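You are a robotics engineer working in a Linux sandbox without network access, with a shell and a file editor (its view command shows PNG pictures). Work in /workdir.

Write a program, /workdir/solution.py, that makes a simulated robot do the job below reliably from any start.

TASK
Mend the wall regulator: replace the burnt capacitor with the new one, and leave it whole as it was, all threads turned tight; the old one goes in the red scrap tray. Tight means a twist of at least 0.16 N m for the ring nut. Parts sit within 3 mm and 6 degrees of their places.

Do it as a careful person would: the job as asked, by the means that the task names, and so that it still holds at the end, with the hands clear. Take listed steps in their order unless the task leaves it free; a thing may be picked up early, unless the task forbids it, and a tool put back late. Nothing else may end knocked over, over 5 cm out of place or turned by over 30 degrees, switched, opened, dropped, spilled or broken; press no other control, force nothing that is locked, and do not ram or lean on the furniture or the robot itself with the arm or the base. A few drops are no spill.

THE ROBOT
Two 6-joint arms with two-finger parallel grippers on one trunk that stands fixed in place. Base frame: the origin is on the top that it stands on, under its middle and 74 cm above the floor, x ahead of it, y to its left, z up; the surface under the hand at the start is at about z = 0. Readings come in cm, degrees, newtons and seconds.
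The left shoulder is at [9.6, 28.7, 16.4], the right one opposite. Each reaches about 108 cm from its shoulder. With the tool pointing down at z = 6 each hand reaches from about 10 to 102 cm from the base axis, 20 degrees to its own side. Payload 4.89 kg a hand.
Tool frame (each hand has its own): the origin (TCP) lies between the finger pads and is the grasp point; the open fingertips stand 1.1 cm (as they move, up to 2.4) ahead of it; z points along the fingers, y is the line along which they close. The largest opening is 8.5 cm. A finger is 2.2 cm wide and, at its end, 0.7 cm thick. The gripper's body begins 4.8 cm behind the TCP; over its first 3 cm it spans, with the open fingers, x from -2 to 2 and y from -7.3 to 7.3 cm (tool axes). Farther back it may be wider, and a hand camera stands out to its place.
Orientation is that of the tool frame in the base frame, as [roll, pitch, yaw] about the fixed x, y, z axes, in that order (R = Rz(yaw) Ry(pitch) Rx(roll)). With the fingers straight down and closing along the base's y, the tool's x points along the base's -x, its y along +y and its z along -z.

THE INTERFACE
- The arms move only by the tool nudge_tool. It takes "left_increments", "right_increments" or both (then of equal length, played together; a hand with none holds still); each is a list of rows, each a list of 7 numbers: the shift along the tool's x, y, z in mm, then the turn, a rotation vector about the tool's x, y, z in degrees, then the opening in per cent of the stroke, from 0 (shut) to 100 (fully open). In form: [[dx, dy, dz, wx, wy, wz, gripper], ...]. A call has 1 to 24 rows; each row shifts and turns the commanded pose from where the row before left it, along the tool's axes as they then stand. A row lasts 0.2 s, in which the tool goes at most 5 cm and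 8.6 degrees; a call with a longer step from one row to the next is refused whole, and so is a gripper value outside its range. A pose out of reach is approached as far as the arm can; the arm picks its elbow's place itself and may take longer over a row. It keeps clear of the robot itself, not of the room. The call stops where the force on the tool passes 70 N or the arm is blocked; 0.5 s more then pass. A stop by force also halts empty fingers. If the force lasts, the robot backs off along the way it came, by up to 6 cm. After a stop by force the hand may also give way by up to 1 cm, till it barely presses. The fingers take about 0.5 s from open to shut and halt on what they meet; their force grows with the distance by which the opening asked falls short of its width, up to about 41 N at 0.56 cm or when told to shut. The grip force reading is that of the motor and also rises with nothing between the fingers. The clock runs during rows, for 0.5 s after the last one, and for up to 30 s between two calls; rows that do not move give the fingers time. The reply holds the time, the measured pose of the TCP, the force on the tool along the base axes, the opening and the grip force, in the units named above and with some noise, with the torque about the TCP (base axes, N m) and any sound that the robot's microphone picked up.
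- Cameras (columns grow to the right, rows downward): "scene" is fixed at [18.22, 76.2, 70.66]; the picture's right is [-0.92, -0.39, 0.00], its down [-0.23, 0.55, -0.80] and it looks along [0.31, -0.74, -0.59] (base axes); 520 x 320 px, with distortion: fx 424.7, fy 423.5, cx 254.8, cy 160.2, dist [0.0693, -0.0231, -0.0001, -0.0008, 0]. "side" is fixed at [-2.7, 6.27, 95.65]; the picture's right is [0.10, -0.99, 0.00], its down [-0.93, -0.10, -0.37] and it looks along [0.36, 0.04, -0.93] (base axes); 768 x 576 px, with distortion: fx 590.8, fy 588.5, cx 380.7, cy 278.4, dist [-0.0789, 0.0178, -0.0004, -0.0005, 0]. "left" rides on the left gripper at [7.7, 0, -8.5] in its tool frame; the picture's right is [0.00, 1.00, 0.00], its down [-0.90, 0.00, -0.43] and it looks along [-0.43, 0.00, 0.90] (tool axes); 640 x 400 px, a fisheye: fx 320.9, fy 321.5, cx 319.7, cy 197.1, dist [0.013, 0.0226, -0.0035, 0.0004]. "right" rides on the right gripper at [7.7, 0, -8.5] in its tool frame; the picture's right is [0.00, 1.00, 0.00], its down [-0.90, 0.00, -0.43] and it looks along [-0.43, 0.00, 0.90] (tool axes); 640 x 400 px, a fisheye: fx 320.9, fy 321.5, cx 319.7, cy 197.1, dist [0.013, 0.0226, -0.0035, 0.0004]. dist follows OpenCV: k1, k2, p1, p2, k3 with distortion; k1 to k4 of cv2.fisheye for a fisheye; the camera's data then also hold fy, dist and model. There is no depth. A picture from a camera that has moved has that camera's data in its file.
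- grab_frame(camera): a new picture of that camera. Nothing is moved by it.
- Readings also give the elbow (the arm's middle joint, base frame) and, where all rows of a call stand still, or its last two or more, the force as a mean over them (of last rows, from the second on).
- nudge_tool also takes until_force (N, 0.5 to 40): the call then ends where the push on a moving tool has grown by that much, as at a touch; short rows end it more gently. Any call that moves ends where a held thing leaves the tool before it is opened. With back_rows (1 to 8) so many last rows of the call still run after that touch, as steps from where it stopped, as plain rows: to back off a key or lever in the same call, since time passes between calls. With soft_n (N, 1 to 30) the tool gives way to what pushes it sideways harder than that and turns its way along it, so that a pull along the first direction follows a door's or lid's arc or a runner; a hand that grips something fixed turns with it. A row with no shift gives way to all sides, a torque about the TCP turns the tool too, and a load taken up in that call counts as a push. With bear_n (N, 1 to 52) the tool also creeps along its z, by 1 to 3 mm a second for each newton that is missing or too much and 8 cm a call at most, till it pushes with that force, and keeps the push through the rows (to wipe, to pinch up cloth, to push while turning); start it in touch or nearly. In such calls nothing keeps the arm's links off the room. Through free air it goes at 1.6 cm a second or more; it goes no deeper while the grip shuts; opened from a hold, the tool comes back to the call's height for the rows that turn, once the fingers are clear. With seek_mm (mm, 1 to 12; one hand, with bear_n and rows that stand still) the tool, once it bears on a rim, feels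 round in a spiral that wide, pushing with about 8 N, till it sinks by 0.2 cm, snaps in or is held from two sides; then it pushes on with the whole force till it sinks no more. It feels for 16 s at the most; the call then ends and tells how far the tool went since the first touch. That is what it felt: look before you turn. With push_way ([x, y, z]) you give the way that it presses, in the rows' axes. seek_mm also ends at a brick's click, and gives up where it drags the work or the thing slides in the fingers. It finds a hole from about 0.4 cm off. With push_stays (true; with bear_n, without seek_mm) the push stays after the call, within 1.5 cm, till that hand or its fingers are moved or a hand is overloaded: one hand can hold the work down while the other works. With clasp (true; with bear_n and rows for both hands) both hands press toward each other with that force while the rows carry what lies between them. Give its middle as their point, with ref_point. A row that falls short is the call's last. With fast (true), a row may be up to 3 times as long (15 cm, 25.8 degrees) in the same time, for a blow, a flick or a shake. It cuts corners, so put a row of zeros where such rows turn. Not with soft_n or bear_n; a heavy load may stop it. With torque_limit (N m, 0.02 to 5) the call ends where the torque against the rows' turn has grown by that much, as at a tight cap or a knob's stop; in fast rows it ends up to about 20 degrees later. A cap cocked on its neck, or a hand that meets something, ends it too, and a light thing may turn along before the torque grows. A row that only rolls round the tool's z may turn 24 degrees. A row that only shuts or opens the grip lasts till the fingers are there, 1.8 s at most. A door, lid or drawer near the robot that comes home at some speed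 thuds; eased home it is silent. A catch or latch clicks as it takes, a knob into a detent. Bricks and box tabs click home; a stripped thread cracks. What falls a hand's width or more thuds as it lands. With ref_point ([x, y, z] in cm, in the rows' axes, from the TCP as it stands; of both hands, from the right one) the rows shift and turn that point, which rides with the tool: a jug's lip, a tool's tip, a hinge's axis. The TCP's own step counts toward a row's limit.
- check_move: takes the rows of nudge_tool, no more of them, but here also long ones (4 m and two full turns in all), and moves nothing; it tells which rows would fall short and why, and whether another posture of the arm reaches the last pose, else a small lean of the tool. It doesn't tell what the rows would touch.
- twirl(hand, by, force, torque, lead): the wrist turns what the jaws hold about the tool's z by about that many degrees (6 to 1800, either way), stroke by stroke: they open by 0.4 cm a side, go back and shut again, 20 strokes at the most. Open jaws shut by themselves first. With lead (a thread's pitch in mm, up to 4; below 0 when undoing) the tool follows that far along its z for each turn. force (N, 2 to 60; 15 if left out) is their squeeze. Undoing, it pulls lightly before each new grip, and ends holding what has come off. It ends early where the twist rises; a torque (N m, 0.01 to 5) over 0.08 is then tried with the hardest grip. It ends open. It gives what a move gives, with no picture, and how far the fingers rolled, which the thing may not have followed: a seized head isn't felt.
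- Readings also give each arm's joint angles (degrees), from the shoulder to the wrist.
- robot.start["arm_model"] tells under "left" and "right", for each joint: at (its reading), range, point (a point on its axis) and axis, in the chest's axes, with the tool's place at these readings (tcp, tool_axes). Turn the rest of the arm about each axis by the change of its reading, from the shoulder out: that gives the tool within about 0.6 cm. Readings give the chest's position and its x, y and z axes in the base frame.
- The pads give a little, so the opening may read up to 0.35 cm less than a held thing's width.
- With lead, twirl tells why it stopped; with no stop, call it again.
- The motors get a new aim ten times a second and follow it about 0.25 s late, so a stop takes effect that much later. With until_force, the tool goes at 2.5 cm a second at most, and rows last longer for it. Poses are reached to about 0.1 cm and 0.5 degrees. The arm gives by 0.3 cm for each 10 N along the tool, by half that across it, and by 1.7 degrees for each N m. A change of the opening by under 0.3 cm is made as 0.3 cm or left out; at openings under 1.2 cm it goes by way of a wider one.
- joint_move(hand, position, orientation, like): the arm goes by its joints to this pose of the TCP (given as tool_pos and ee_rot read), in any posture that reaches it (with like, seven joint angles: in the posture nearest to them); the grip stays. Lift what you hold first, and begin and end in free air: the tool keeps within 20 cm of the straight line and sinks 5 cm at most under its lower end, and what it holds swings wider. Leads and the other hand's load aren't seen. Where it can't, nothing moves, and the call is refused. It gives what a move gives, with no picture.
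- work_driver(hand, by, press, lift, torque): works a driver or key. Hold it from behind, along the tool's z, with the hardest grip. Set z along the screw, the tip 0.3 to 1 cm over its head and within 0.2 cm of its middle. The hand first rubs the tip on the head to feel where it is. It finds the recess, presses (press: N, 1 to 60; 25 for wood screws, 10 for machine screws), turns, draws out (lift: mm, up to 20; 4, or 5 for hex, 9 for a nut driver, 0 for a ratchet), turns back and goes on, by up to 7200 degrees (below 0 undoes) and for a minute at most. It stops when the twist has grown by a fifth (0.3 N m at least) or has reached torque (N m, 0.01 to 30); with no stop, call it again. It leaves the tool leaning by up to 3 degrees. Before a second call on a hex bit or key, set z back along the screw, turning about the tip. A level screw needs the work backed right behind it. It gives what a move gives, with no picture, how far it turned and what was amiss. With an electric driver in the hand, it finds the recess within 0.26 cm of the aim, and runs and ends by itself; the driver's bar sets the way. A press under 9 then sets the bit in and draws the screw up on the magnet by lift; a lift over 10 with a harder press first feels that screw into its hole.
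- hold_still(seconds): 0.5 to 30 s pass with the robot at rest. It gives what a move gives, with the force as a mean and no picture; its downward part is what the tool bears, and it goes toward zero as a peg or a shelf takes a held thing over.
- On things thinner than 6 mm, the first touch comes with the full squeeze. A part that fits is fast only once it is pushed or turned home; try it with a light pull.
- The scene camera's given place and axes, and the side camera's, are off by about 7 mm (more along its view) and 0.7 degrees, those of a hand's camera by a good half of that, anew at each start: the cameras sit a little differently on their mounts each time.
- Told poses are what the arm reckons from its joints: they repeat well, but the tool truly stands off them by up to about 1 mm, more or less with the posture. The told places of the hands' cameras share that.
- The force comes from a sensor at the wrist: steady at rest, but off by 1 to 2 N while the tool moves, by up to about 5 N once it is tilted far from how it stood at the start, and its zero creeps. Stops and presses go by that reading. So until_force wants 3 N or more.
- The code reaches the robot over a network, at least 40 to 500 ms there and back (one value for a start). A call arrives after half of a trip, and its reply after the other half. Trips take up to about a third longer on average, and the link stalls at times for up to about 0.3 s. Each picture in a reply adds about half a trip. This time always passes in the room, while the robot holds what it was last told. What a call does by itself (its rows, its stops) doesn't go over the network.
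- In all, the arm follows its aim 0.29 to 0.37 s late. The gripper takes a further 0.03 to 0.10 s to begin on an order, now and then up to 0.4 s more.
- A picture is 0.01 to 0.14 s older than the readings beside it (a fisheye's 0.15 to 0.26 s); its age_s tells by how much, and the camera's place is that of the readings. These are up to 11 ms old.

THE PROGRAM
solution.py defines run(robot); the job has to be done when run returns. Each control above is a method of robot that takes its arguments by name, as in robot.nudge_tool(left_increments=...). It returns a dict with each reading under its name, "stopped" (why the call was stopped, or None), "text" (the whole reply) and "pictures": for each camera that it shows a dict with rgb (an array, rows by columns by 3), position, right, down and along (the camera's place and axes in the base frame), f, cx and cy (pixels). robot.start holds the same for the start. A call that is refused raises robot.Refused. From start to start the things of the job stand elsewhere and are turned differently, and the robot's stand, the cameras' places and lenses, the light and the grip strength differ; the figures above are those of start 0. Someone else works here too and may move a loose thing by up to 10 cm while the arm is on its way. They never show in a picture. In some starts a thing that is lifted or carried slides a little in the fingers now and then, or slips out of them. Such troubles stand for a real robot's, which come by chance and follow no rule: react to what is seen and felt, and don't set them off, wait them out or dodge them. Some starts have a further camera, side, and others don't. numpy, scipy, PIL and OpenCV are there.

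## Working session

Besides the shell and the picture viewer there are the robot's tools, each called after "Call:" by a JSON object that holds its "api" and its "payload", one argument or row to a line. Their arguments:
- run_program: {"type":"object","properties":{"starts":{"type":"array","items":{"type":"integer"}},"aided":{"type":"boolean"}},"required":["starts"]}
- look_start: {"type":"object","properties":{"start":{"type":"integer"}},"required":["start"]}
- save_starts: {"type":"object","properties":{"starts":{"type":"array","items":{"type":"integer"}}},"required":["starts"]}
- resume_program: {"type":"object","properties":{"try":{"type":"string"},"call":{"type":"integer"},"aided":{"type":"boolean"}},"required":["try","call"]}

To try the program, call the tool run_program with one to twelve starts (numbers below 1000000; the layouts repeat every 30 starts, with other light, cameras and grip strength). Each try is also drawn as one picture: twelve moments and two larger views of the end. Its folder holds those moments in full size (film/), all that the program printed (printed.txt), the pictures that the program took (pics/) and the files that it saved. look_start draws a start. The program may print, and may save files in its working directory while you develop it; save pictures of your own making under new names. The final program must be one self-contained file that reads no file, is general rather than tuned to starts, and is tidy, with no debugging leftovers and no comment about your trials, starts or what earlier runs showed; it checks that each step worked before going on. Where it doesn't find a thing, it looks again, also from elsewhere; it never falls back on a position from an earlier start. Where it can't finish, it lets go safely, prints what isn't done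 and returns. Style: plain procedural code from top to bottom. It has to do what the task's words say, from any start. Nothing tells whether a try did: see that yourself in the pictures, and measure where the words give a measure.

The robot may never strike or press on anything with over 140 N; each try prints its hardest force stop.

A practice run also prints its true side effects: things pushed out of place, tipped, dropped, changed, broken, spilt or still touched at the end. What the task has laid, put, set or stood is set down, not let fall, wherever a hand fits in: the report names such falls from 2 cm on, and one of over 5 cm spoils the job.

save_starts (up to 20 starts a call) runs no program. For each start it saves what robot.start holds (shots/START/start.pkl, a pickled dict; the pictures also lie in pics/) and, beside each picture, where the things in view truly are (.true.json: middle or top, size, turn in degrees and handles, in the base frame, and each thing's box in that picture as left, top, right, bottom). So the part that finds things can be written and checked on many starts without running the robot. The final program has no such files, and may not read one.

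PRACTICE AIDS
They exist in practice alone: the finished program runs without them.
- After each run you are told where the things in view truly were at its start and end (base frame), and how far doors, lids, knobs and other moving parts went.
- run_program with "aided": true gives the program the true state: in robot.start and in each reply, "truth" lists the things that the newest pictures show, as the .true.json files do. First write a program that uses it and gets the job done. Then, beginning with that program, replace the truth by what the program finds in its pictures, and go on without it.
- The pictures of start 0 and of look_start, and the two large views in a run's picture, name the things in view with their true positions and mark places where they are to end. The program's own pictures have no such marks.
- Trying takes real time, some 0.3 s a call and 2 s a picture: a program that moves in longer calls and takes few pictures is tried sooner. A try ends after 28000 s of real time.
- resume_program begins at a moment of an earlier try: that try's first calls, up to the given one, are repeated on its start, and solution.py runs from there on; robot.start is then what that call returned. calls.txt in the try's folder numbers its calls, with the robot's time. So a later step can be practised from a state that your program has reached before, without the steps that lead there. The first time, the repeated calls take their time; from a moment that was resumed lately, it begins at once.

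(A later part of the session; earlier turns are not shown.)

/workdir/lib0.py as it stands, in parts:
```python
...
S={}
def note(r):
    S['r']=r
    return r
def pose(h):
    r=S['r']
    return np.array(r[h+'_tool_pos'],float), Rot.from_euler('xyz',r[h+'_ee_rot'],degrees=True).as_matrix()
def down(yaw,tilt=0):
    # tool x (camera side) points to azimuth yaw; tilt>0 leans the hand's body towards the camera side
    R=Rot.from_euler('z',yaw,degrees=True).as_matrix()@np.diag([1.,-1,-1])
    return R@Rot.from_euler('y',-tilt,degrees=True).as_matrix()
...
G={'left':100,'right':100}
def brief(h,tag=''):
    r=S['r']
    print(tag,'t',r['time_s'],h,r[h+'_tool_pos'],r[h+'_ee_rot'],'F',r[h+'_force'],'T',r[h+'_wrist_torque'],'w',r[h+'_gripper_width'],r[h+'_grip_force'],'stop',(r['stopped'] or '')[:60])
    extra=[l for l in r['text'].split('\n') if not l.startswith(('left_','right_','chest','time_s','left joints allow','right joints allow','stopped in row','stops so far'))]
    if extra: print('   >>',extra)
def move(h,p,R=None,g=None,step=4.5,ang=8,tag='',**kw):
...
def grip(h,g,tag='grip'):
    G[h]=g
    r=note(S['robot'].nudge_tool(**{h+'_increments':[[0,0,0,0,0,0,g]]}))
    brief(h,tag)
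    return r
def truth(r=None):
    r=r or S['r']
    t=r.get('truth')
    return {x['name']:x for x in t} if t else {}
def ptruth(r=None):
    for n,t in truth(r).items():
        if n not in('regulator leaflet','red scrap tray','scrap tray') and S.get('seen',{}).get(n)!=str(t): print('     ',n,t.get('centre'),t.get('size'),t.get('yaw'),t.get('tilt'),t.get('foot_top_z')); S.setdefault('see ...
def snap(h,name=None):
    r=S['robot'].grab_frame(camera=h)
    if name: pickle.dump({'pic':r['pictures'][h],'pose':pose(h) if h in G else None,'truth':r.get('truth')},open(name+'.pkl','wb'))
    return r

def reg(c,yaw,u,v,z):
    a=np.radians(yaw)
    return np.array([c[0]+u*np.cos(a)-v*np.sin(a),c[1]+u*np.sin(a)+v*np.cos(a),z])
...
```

```bash
cd /workdir; grep -E 'STEP|SEEK|>>|truth' runs/014_start29/printed.txt | cut -c1-260; grep -B3 -A4 SEEK runs/014_start29/printed.txt | cut -c1-150; tail -1 runs/014_start29/calls.txt
```

```text
STEP (0, 0, -1) [0.   0.   0.02] [-180.0, -0.2, 129.5]
STEP (0, 0, -0.1) [0. 0. 0.] [-180.0, -0.1, 129.5]
STEP (0, 0, -0.1) [ 0.02 -0.02  0.  ] [-180.0, -0.1, 129.5]
STEP (0.03, 0, 0) [-0.01 -0.02  0.  ] [-180.0, -0.1, 129.5]
STEP (0.03, 0, 0) [-0.04 -0.01  0.  ] [-180.0, -0.1, 129.5]
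STEP (0.03, 0, 0) [-0.   -0.04 -0.02] [-180.0, -0.1, 129.5]
STEP (0.03, 0, 0) [-0.04 -0.03 -0.03] [-180.0, -0.1, 129.5]
STEP (-0.03, 0, 0) [-0.01 -0.04 -0.03] [-180.0, -0.1, 129.5]
STEP (-0.03, 0, 0) [ 0.02 -0.03 -0.03] [-180.0, -0.1, 129.5]
STEP (-0.03, 0, 0) [-0.04 -0.02  0.  ] [-180.0, -0.1, 129.5]
STEP (-0.03, 0, 0) [ 0.   -0.02  0.  ] [-180.0, -0.1, 129.5]
STEP (0, 0.05, 0) [ 0.   -0.07  0.  ] [-180.0, -0.1, 129.5]
STEP (0, 0.05, 0) [ 0.06  0.02 -0.01] [-180.0, -0.1, 129.5]
STEP (0, -0.05, 0) [ 0.02 -0.04 -0.02] [-180.0, -0.1, 129.5]
STEP (0, -0.05, 0) [ 0.02  0.01 -0.02] [-180.0, -0.1, 129.5]
STEP (0, 0, -0.3) [0.   0.   0.01] [-180.0, -0.1, 129.5]
STEP (0, 0, -0.3) [ 0.02  0.02 -0.01] [-180.0, -0.2, 129.5]
STEP (0, 0, 0.3) [ 0.02 -0.02  0.  ] [-180.0, -0.1, 129.5]
STEP (0, 0, 0.3) [-0.01  0.   -0.01] [-180.0, -0.1, 129.5]
STEP (0, 0, 0) [-0.01 -0.01 -0.01] [-180.0, -0.1, 129.5]
   truth new capacitor [33.3, 12.3, 1.1] 40.0 0
   truth regulator base [27.4, -1.4, 2.8] -83.0 0
SEEK t 512.7 left [27.19, 0.78, 4.3] [-179.9, -0.1, 96.9] F [0.2, -0.2, 1.3] T [0.01, -0.02, -0.02] w 2.99 46.7 stop stopped in row 3 (left hand): it sank and bears again, or is
   >> ['the left tool went since the first touch: [-0.12, 0.2, -0.6]']
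   truth regulator cover [26.0, -24.0, 1.6] -83.0 0
   truth regulator base [27.5, -1.4, 2.8] -83.0 0
   truth regulator base [27.4, -1.4, 2.8] -83.0 0
 t 504.9 left [27.32, 0.66, 5.97] [-179.7, -0.2, 96.9] F [0.0, 0.0, 0.3] T [-0.01, 0.02, -0.01] w 2.99 47.1 stop 
 t 507.5 left [27.29, 0.57, 4.9] [-179.9, -0.1, 96.9] F [0.2, -0.8, 1.3] T [0.05, 0.01, 0.02] w 2.99 46.6 stop stopped in row 8 (left hand): the force
SEEK t 512.7 left [27.19, 0.78, 4.3] [-179.9, -0.1, 96.9] F [0.2, -0.2, 1.3] T [0.01, -0.02, -0.02] w 2.99 46.7 stop stopped in row 3 (left hand): it 
   >> ['the left tool went since the first touch: [-0.12, 0.2, -0.6]']
      regulator base [27.5, -1.4, 2.8] [11.1, 5.9, 5.6] -83.0 0 [0.0, 5.6]
      new capacitor [27.2, 0.7, 1.9] [1.6, 3.0, 2.2] -83.0 0 [0.8, 3.0]
      regulator cover [26.0, -24.0, 1.6] [11.1, 5.9, 3.1] -83.0 0 [0.0, 3.1]
209 548.2 s grab_frame
```

```bash
cd /workdir; cat > exp.py <<'E'
def T(n,cam):
    t=truth(snap(cam))[n]; print('   truth',n,t['centre'],t['yaw'],t['tilt']); return np.array(t['centre']),t['yaw']
def run(robot):
    t0=time.time()
    S['robot']=robot; note(robot.start)
    G['left']=100
    y=-83
    grip('right',100)
    move('right',pose('right')[0]+[0,0,6])
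    c,y=T('regulator base','right')
    move('right',[30,-14,9],down(y),g=45)
    move('left',reg(c,y,-6,0,12),down(y+180,38))
    move('left',reg(c,y,-3.6,0,6),down(y+180,38))
    move('left',reg(c,y,-3.6,0,2.6),down(y+180,38),step=2,until_force=6)
    grip('left',0)
    q,a=T('ring nut','right')
    move('right',[q[0],q[1],5],down(y)); move('right',[q[0],q[1],2.55],down(y),step=1,until_force=5); grip('right',0); snap('right')
    move('right',[q[0],q[1],9],down(y),step=2)
    move('right',reg(c,y,2.2,0,9),down(y),step=2)
    c,y=T('regulator base','right'); T('ring nut','right')
    for du,dv in [(.4,0),(.25,0),(0,.15),(0,0)]:
        move('right',reg(c,y,2.2+du,dv,8.6),down(y),step=1)
        r=move('right',reg(c,y,2.2+du,dv,6.3),down(y),step=.2,until_force=4)
        print('NUT',du,dv,np.round(pose('right')[0]-reg(c,y,2.2+du,dv,2.55),2))
        if r['right_gripper_width']<2: return
    ptruth(snap('right')); snap('left')
    r=note(robot.nudge_tool(right_increments=[[0,0,0,0,0,0,0]]*3,bear_n=6,seek_mm=3)); brief('right','SEEK')
    ptruth(snap('right'))
    for i in range(4):
        r=note(robot.twirl(hand='right',by=720 if i==0 else 1800,force=20,lead=1.5,torque=0.25)); brief('right'); brief('left','   ')
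        ptruth(snap('right'))
        print(time.time()-t0)
        if r['stopped']: break
E
cat lib0.py exp.py > solution.py
```

```text
(no output)
```

Call:
{"api": "resume_program", "payload": {
  "try": "runs/014_start29",
  "call": 209,
  "aided": true
}}

```text
start 29: the program ran to its end; ended at 781 s after 35 calls; force stops 0; side effects: wr base is still touched; wr cover is still touched; picture: runs/015_start29/film.png
truly, at the start (base frame, cm): regulator base middle [27.4, -1.1, 2.8], turned -83.0 degrees; new capacitor middle [33.3, 12.3, 1.1], turned 40.0 degrees; regulator cover middle [27.4, -1.1, 1.9], turned -83.0 degrees; ring nut middle [27.7, -3.3, 3.9], turned -83.0 degrees; speed knob middle [27.7, -3.3, 5.4], turned -83.0 degrees; red scrap tray top [13.1, -13.9, 0.4], turned 5.0 degrees; regulator leaflet middle [53.8, 14.2, 13.3], turned -84.0 degrees
truly, at the end (base frame, cm): regulator base middle [27.7, -1.9, 2.8], turned -84.0 degrees; new capacitor middle [27.5, 0.2, 1.9], turned -84.0 degrees; regulator cover middle [27.7, -1.9, 2.0], turned -84.0 degrees; ring nut middle [27.9, -4.1, 4.0], turned -103.0 degrees; speed knob middle [36.0, -9.2, 0.8], turned -83.0 degrees; burnt capacitor middle [22.1, 9.3, 1.1], turned -83.0 degrees; red scrap tray top [13.1, -13.9, 0.4], turned 5.0 degrees; scrap tray middle [13.1, -13.9, 1.3], turned 5.0 degrees; regulator leaflet middle [53.8, 14.2, 13.3], turned -84.0 degrees
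9.2, 0.8] [3.0, 3.0, 1.6] -83.0 0 [0.0, 1.6]
      burnt capacitor [22.1, 9.3, 1.1] [1.6, 3.0, 2.2] -83.0 0 [0.0, 2.2]
SEEK t 600.3 right [28.03, -4.11, 6.99] [-179.9, 0.3, -82.6] F [0.4, 1.3, -0.1] T [-0.06, 0.05, -0.02] w 2.52 46.9 stop stopped in row 3 (right hand): it sank and bears again, or i
   >> ['the right tool went since the first touch: [0.18, -0.22, 0.0]']
      regulator base [27.8, -2.0, 2.8] [11.1, 5.9, 5.6] -83.0 0 [0.0, 5.6]
      new capacitor [27.5, 0.2, 1.9] [1.6, 3.0, 2.2] -83.0 0 [0.8, 3.0]
      regulator cover [27.7, -1.9, 2.0] [11.1, 5.9, 3.1] -83.0 0 [0.4, 3.6]
      ring nut [28.0, -4.2, 4.8] [2.6, 2.6, 0.9] -95.0 0 [4.4, 5.3]
 t 643.8 right [27.98, -4.14, 6.61] [179.5, -0.1, 97.6] F [0.0, -0.2, 0.3] T [0.04, 0.0, -0.01] w 3.8 0.2 stop 
   >> ['fingers rolled: 720.0', 'strokes: 5']
    t 643.8 left [27.27, 1.67, 2.65] [179.9, 38.4, 96.5] F [-2.0, -1.9, -2.3] T [0.02, -0.26, 0.18] w 5.89 46.8 stop 
   >> ['fingers rolled: 720.0', 'strokes: 5']
      regulator base [27.7, -1.9, 2.8] [11.1, 5.9, 5.6] -84.0 0 [0.0, 5.6]
      new capacitor [27.5, 0.2, 1.9] [1.6, 3.0, 2.2] -84.0 0 [0.8, 3.0]
      ring nut [28.0, -4.1, 4.5] [2.6, 2.6, 0.9] -96.0 0 [4.1, 5.0]
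130.47050619125366
 t 726.4 right [27.95, -4.19, 6.4] [178.8, 0.0, 113.6] F [-0.3, -0.1, -0.4] T [0.01, -0.06, -0.01] w 5.83 0.0 stop 
   >> ['fingers rolled: 902.0', 'strokes: 8']
    t 726.4 left [27.26, 1.69, 2.65] [179.9, 38.4, 96.5] F [-2.0, -2.7, -2.2] T [0.11, -0.27, 0.21] w 5.92 47.2 stop 
   >> ['fingers rolled: 902.0', 'strokes: 8']
      regulator cover [27.7, -1.9, 2.0] [11.1, 5.9, 3.1] -84.0 1 [0.4, 3.6]
      ring nut [27.9, -4.1, 4.2] [2.6, 2.6, 0.9] 41.0 0 [3.7, 4.6]
234.83570528030396
 t 779.6 right [27.92, -4.16, 6.25] [179.8, 1.6, -150.4] F [0.0, 0.3, 0.1] T [-0.03, -0.02, -0.02] w 5.83 0.0 stop the twist at the wrist rose to the torque asked for
   >> ['fingers rolled: 495.0', 'strokes: 5', 'stopped: the twist at the wrist rose to the torque asked for']
    t 779.6 left [27.26, 1.68, 2.61] [179.9, 38.3, 96.6] F [-2.2, -2.6, -4.0] T [0.1, -0.24, 0.21] w 5.89 46.8 stop the twist at the wrist rose to the torque asked for
   >> ['fingers rolled: 495.0', 'strokes: 5', 'stopped: the twist at the wrist rose to the torque asked for']
      regulator base [27.7, -1.9, 2.8] [11.1, 5.9, 5.6] -84.0 0 [0.0, 5.7]
      regulator cover [27.7, -1.9, 2.0] [11.1, 5.9, 3.1] -84.0 0 [0.4, 3.6]
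      ring nut [27.9, -4.1, 4.0] [2.6, 2.6, 0.9] -103.0 0 [3.5, 4.4]
323.3672797679901
```

```bash
cd /workdir; grep -E 'NUT|truth' runs/015_start29/printed.txt | cut -c1-260; grep -B1 NUT runs/015_start29/printed.txt | grep -v NUT| cut -c1-150; tail -1 runs/015_start29/calls.txt; cd runs/015_start29/pics;  python3 - <<'E'
import cv2,glob,numpy as np
fs=sorted(glob.glob('*right.png'))[1:]
print(fs)
ims=[cv2.resize(cv2.imread(f)[70:370,210:430],None,fx=1.6,fy=1.6,interpolation=cv2.INTER_CUBIC) for f in fs[:10]]
cv2.imwrite('/workdir/v/a.png',np.vstack([np.hstack(ims[:5]),np.hstack(ims[5:10])]))
E
```

```text
   truth regulator base [27.6, -1.7, 2.8] -83.0 0
   truth ring nut [30.0, -14.0, 0.5] -88.0 0
   truth regulator base [27.6, -1.7, 2.8] -83.0 0
   truth ring nut [27.9, -3.8, 6.9] -88.0 0
NUT 0.4 0 [0.02 0.04 5.52]
NUT 0.25 0 [-0.01 -0.01  4.62]
NUT 0 0.15 [-0.07  0.02  4.41]
NUT 0 0 [-0.02 -0.02  4.44]
 t 577.7 right [27.94, -4.24, 8.07] [-180.0, 0.0, -83.1] F [0.0, 0.0, -0.3] T [0.0, 0.01, 0.0] w 2.61 47.1 stop stopped in row 6 (right hand): the for
--
 t 582.1 right [27.89, -4.14, 7.17] [-180.0, 0.1, -83.1] F [0.4, 0.0, 0.6] T [0.03, 0.06, 0.01] w 2.61 46.9 stop stopped in row 10 (right hand): the f
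--
 t 586.7 right [27.95, -3.85, 6.96] [-180.0, 0.1, -83.1] F [-0.3, 0.3, 0.9] T [0.04, -0.01, 0.0] w 2.55 46.5 stop stopped in row 11 (right hand): the 
--
 t 591.4 right [27.85, -3.9, 6.99] [180.0, 0.1, -83.1] F [0.4, 0.1, 1.2] T [0.0, 0.07, 0.01] w 2.52 47.0 stop stopped in row 11 (right hand): the forc
244 780.0 s grab_frame
['248_right.png', '254_right.png', '258_right.png', '261_right.png', '262_right.png', '272_right.png', '275_right.png', '278_right.png', '281_right.png', '284_right.png']
```

View /workdir/v/a.png

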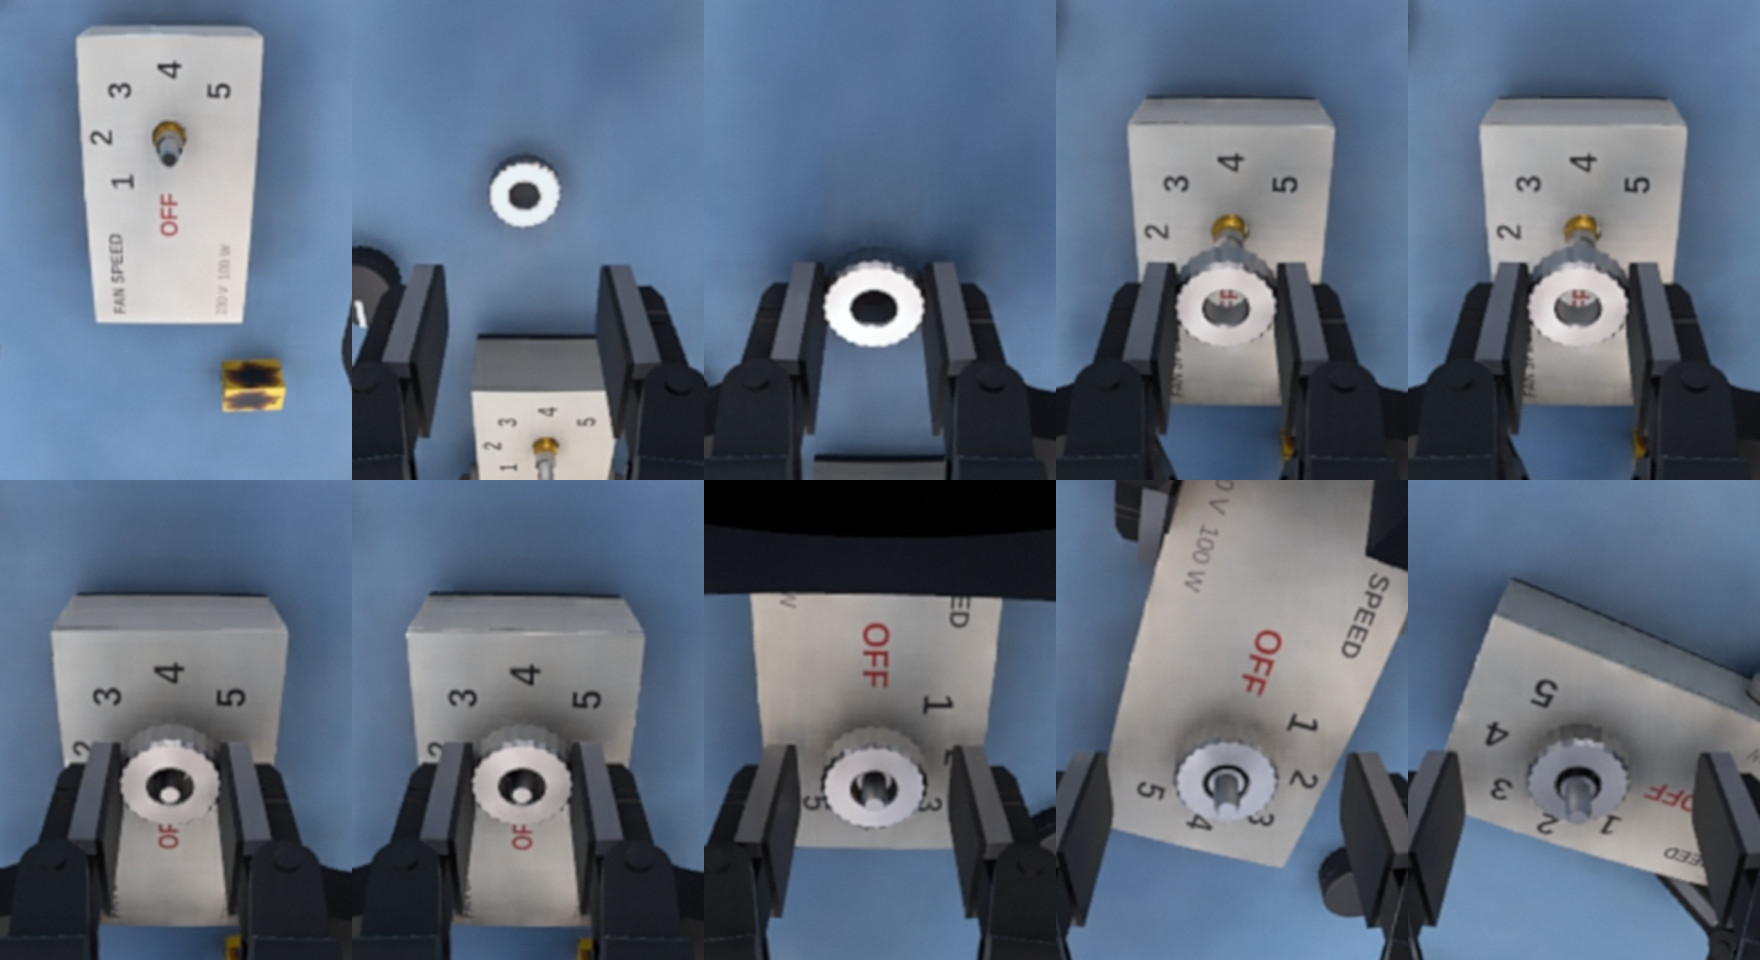

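```bash
cd /workdir; cat > exp.py <<'E'
def T(n,cam):
    t=truth(snap(cam))[n]; print('   truth',n,t['centre'],t['yaw'],t['tilt']); return np.array(t['centre']),t['yaw']
def run(robot):
    t0=time.time()
    S['robot']=robot; note(robot.start)
    G['left']=100
    y=-83
    grip('right',100)
    move('right',pose('right')[0]+[0,0,6])
    c,y=T('regulator base','right')
    move('right',[30,-14,9],down(y),g=45)
    move('left',reg(c,y,-6,0,12),down(y+180,38),g=82)
    move('left',reg(c,y,-3.6,0,6),down(y+180,38))
    move('left',reg(c,y,-3.6,0,2.9),down(y+180,38),step=2,until_force=6)
    grip('left',0)
    q,a=T('ring nut','right')
    move('right',[q[0],q[1],5],down(y)); move('right',[q[0],q[1],2.55],down(y),step=1,until_force=5); grip('right',0)
    move('right',[q[0],q[1],9],down(y),step=2)
    move('right',reg(c,y,2.2,0,9),down(y),step=2)
    c,y=T('regulator base','right'); T('ring nut','right')
    move('right',reg(c,y,2.2,0,8.6),down(y+84),step=1,ang=8)
    r=move('right',reg(c,y,2.2,0,6.3),down(y+84),step=.2,until_force=4)
    if r['right_gripper_width']<2: return
    for i in range(16):
        n=7 if i<11 else 21
        r=note(robot.nudge_tool(right_increments=[[0,0,1.5*168/360/n,0,0,168/n,0]]*n,torque_limit=0.1)); brief('right',f'turn{i}')
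        if r['stopped']: break
        r=note(robot.nudge_tool(right_increments=[[0,0,0,0,0,0,42]]+[[0,0,0,0,0,-24,42]]*7+[[0,0,0,0,0,0,42],[0,0,0,0,0,0,0]])); brief('right','   back')
        if i in(1,8): ptruth(snap('right'))
    ptruth(snap('right'))
    print(time.time()-t0)
    for i in range(12):
        r=note(robot.nudge_tool(right_increments=[[0,0,0,0,0,3,0]]+[[0,0,0,0,0,0,0]]*2)); brief('right','tighten'); brief('left','     ')
        if r['right_wrist_torque'][2]>0.45: break
    grip('right',45)
    move('right',pose('right')[0]+[0,0,4],down(y))
    ptruth(snap('right'))
    c,y=T('regulator base','right')
    move('right',[36,-9.2,9],down(y),g=50)
    q,a=T('speed knob','right')
    move('right',[q[0],q[1],5],down(a)); move('right',[q[0],q[1],2.6],down(a),step=1,until_force=5); grip('right',0); snap('right')
    move('right',[q[0],q[1],9],down(y),step=2)
    move('right',reg(c,y,2.2,0,9),down(y),step=2)
    c,y=T('regulator base','right'); T('speed knob','right')
    for du,dv,dy in [(.3,0,0),(.2,0,0),(0,.12,0),(0,0,15),(0,0,0)]:
        move('right',reg(c,y,2.2+du,dv,8.6),down(y+dy),step=1)
        r=move('right',reg(c,y,2.2+du,dv,6.5),down(y+dy),step=.2,until_force=4)
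        print('KNOB',du,dv,dy,np.round(pose('right')[0]-reg(c,y,2.2+du,dv,2.6),2))
        if r['right_gripper_width']<2: return
    for i in range(14):
        r=note(robot.nudge_tool(right_increments=[[0,0,1.2,0,0,0,0]])); brief('right','push')
        if 'heard' in r['text'] or r['right_force'][2]>45: break
    ptruth(snap('right'))
    print(time.time()-t0)
E
cat lib0.py exp.py > solution.py
```

```text
(no output)
```

Call:
{"api": "resume_program", "payload": {
  "try": "runs/014_start29",
  "call": 209,
  "aided": true
}}

```text
start 29: the program ran to its end; ended at 579 s after 18 calls; force stops 0; side effects: wr base is still touched; wr cover is still touched; picture: runs/016_start29/film.png
truly, at the start (base frame, cm): regulator base middle [27.4, -1.1, 2.8], turned -83.0 degrees; new capacitor middle [33.3, 12.3, 1.1], turned 40.0 degrees; regulator cover middle [27.4, -1.1, 1.9], turned -83.0 degrees; ring nut middle [27.7, -3.3, 3.9], turned -83.0 degrees; speed knob middle [27.7, -3.3, 5.4], turned -83.0 degrees; red scrap tray top [13.1, -13.9, 0.4], turned 5.0 degrees; regulator leaflet middle [53.8, 14.2, 13.3], turned -84.0 degrees
truly, at the end (base frame, cm): regulator base middle [27.6, -1.7, 2.8], turned -83.0 degrees; regulator cover middle [27.6, -1.7, 2.0], turned -83.0 degrees; ring nut middle [29.7, -14.0, 0.5], turned -92.0 degrees; speed knob middle [36.0, -9.2, 0.8], turned -83.0 degrees; burnt capacitor middle [22.1, 9.3, 1.1], turned -83.0 degrees; red scrap tray top [13.1, -13.9, 0.4], turned 5.0 degrees; scrap tray middle [13.1, -13.9, 1.3], turned 5.0 degrees; regulator leaflet middle [53.8, 14.2, 13.3], turned -84.0 degrees
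grip t 549.8 right [27.54, -1.48, 5.38] [180.0, 0.0, -83.2] F [-0.2, 0.2, 0.2] T [-0.02, -0.01, -0.01] w 8.53 0.1 stop 
 t 551.3 right [27.54, -1.56, 11.36] [-179.9, 0.1, -83.2] F [0.4, 0.1, -0.1] T [-0.02, 0.05, -0.02] w 8.53 0.0 stop 
   truth regulator base [27.6, -1.7, 2.8] -83.0 0
 t 553.7 right [29.98, -13.96, 9.01] [180.0, 0.3, -83.1] F [0.1, -0.2, 0.1] T [0.01, 0.03, 0.0] w 3.8 0.0 stop 
 t 555.8 left [26.88, 4.27, 11.94] [179.7, 37.7, 97.0] F [-2.1, -2.0, -1.5] T [0.04, -0.2, 0.2] w 6.96 0.0 stop 
 t 557.3 left [27.12, 1.84, 6.09] [-179.8, 38.2, 96.7] F [-2.2, -2.2, -1.0] T [0.11, -0.25, 0.2] w 6.96 0.1 stop 
 t 559.7 left [27.16, 1.86, 2.83] [-179.8, 38.2, 97.3] F [-1.9, -2.3, -1.4] T [0.1, -0.22, 0.19] w 6.96 0.2 stop 
grip t 561.9 left [27.16, 1.86, 2.85] [-179.9, 38.3, 97.2] F [-2.3, -2.5, -1.5] T [0.1, -0.25, 0.22] w 5.89 47.3 stop 
   truth ring nut [30.0, -14.0, 0.5] -88.0 0
 t 563.9 right [29.97, -14.06, 5.05] [179.9, 0.0, -82.7] F [0.5, 0.4, 0.2] T [-0.06, 0.08, 0.02] w 3.8 0.0 stop 
 t 566.0 right [30.02, -14.0, 2.54] [180.0, 0.0, -83.1] F [0.3, 0.1, 0.4] T [-0.01, 0.04, 0.01] w 3.8 0.1 stop 
grip t 567.5 right [30.01, -14.0, 2.54] [180.0, 0.0, -83.1] F [0.5, 0.2, 0.6] T [-0.02, 0.06, 0.01] w 2.61 46.4 stop 
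 t 569.2 right [30.0, -13.97, 8.9] [180.0, 0.0, -83.1] F [0.3, -0.2, -0.2] T [0.03, 0.05, -0.02] w 0.0 35.1 stop stopped in row 4 (right hand): the held thing left the tool;
 t 571.6 right [27.85, -3.88, 8.98] [179.9, -0.1, -83.1] F [0.2, -0.5, 0.0] T [0.08, 0.03, -0.01] w 0.0 35.1 stop 
   truth regulator base [27.6, -1.7, 2.8] -83.0 0
   truth ring nut [29.7, -14.0, 0.5] -92.0 0
 t 576.2 right [27.85, -3.89, 8.72] [-179.9, 0.0, 1.3] F [0.0, 0.4, 0.4] T [-0.06, -0.01, 0.0] w 0.0 35.6 stop 
 t 578.4 right [27.86, -3.9, 7.98] [-179.9, 0.0, 1.2] F [0.6, 0.3, 0.8] T [0.0, 0.05, 0.01] w 0.0 36.9 stop stopped in row 6 (right hand): the force on the tool changed
```

```bash
cd /workdir; python3 - <<'E'
s=open('exp.py').read()
s=s.replace("""    q,a=T('ring nut','right')
    move('right',[q[0],q[1],5],down(y)); move('right',[q[0],q[1],2.55],down(y),step=1,until_force=5); grip('right',0)
    move('right',[q[0],q[1],9],down(y),step=2)
    move('right',reg(c,y,2.2,0,9),down(y),step=2)
""","""    for k in range(4):
        q,a=T('ring nut','right')
        move('right',[q[0],q[1],7],down(y),g=45);move('right',[q[0],q[1],5],down(y)); move('right',[q[0],q[1],2.55],down(y),step=1,until_force=5); grip('right',0)
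        move('right',[q[0],q[1],9],down(y),step=2)
        if S['r']['right_gripper_width']<2: continue
        move('right',reg(c,y,2.2,0,9),down(y),step=2)
        if S['r']['right_gripper_width']>2: break
""")
s=s.replace("""    q,a=T('speed knob','right')
    move('right',[q[0],q[1],5],down(a)); move('right',[q[0],q[1],2.6],down(a),step=1,until_force=5); grip('right',0); snap('right')
    move('right',[q[0],q[1],9],down(y),step=2)
    move('right',reg(c,y,2.2,0,9),down(y),step=2)
""","""    for k in range(4):
        q,a=T('speed knob','right')
        move('right',[q[0],q[1],7],down(a),g=50);move('right',[q[0],q[1],5],down(a)); move('right',[q[0],q[1],2.6],down(a),step=1,until_force=5); grip('right',0); snap('right')
        move('right',[q[0],q[1],9],down(y),step=2)
        if S['r']['right_gripper_width']<2: continue
        move('right',reg(c,y,2.2,0,9),down(y),step=2)
        if S['r']['right_gripper_width']>2: break
""")
open('exp.py','w').write(s)
E
cat lib0.py exp.py > solution.py
```

```text
(no output)
```

Call:
{"api": "resume_program", "payload": {
  "try": "runs/014_start29",
  "call": 209,
  "aided": true
}}

```text
start 29: the program ran to its end; ended at 737 s after 91 calls; force stops 0; side effects: wr cover is still touched; wr knob is still touched; picture: runs/017_start29/film.png
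truly, at the start (base frame, cm): regulator base middle [27.4, -1.1, 2.8], turned -83.0 degrees; new capacitor middle [33.3, 12.3, 1.1], turned 40.0 degrees; regulator cover middle [27.4, -1.1, 1.9], turned -83.0 degrees; ring nut middle [27.7, -3.3, 3.9], turned -83.0 degrees; speed knob middle [27.7, -3.3, 5.4], turned -83.0 degrees; red scrap tray top [13.1, -13.9, 0.4], turned 5.0 degrees; regulator leaflet middle [53.8, 14.2, 13.3], turned -84.0 degrees
truly, at the end (base frame, cm): regulator base middle [27.7, -1.7, 2.8], turned -83.0 degrees; regulator cover middle [27.7, -1.7, 1.9], turned -83.0 degrees; ring nut middle [27.9, -3.8, 3.9], turned -10.0 degrees; speed knob middle [27.9, -3.8, 5.5], turned -85.0 degrees; burnt capacitor middle [22.1, 9.3, 1.1], turned -83.0 degrees; red scrap tray top [13.1, -13.9, 0.4], turned 5.0 degrees; scrap tray middle [13.1, -13.9, 1.3], turned 5.0 degrees; regulator leaflet middle [53.8, 14.2, 13.3], turned -84.0 degrees
[179.9, 0.3, -68.9] F [0.5, 0.6, 1.4] T [-0.07, 0.02, 0.0] w 2.99 46.5 stop stopped in row 9 (right hand): the force on the tool changed
KNOB 0 0 15 [-0.01  0.03  4.73]
 t 714.9 right [27.77, -3.88, 8.62] [-179.9, 0.1, -84.0] F [0.1, 0.0, -0.2] T [0.02, 0.02, -0.03] w 2.99 46.7 stop 
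 t 717.7 right [27.86, -3.89, 7.32] [-179.9, 0.1, -84.0] F [-0.2, 0.7, 1.7] T [-0.06, -0.02, -0.01] w 2.99 46.2 stop stopped in row 9 (right hand): the force on the tool changed
KNOB 0 0 0 [ 0.03 -0.    4.72]
push t 719.1 right [27.86, -3.88, 7.32] [-179.9, 0.2, -84.0] F [0.1, 1.2, 2.7] T [-0.09, 0.03, -0.01] w 2.99 46.9 stop 
push t 720.4 right [27.85, -3.88, 7.32] [-179.9, 0.1, -84.0] F [-0.2, 0.5, 3.1] T [-0.15, -0.02, -0.01] w 2.99 47.0 stop 
push t 721.7 right [27.87, -3.87, 7.3] [-179.9, 0.1, -84.0] F [-1.9, -0.7, 13.8] T [-0.01, 0.14, 0.0] w 2.99 46.3 stop 
push t 723.1 right [27.87, -3.87, 7.3] [-179.9, 0.1, -84.0] F [-1.8, -1.6, 14.9] T [-0.15, 0.15, 0.0] w 2.99 46.7 stop 
push t 724.5 right [27.87, -3.86, 7.29] [-179.9, 0.1, -84.0] F [-2.4, -2.0, 17.6] T [-0.15, 0.17, -0.02] w 2.99 46.2 stop 
push t 725.8 right [27.88, -3.85, 7.29] [-179.9, 0.1, -83.9] F [-3.1, -2.6, 20.1] T [-0.16, 0.15, -0.02] w 2.99 46.4 stop 
push t 727.1 right [27.89, -3.84, 7.29] [-179.9, 0.1, -83.9] F [-3.4, -3.3, 23.0] T [-0.15, 0.2, -0.01] w 2.99 46.9 stop 
push t 728.5 right [27.9, -3.84, 7.28] [-179.9, 0.1, -83.9] F [-3.6, -1.0, 25.0] T [-0.12, 0.1, -0.01] w 2.99 46.9 stop 
push t 729.8 right [27.88, -3.82, 7.29] [-180.0, 0.0, -83.9] F [-4.1, -1.6, 27.5] T [-0.08, 0.09, -0.01] w 2.99 46.8 stop 
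push t 731.2 right [27.9, -3.8, 7.17] [-180.0, 0.0, -83.9] F [-4.2, -1.4, 28.6] T [-0.11, 0.12, 0.0] w 2.99 47.0 stop 
push t 732.5 right [27.91, -3.81, 6.99] [-180.0, 0.0, -83.9] F [-3.9, -1.2, 28.8] T [-0.09, 0.13, 0.0] w 2.99 46.6 stop 
push t 733.8 right [27.92, -3.79, 6.93] [-180.0, 0.0, -83.9] F [-4.0, -1.3, 28.9] T [-0.08, 0.09, 0.0] w 2.99 46.2 stop 
push t 735.2 right [27.92, -3.79, 6.74] [-179.9, 0.0, -83.9] F [-4.3, -1.1, 27.1] T [-0.07, 0.04, -0.01] w 2.99 46.2 stop 
push t 736.5 right [27.93, -3.79, 6.69] [-179.9, 0.0, -83.9] F [-4.1, -1.5, 27.2] T [-0.05, 0.06, 0.0] w 2.99 45.6 stop 
      regulator base [27.7, -1.7, 2.8] [11.1, 5.9, 5.6] -83.0 0 [0.0, 5.6]
      regulator cover [27.7, -1.7, 1.9] [11.1, 5.9, 3.1] -83.0 0 [0.4, 3.5]
      ring nut [27.9, -3.8, 3.9] [2.6, 2.6, 0.9] -10.0 0 [3.5, 4.4]
      speed knob [27.9, -3.8, 5.5] [3.0, 3.0, 1.6] -85.0 0 [4.7, 6.2]
295.3728141784668
```

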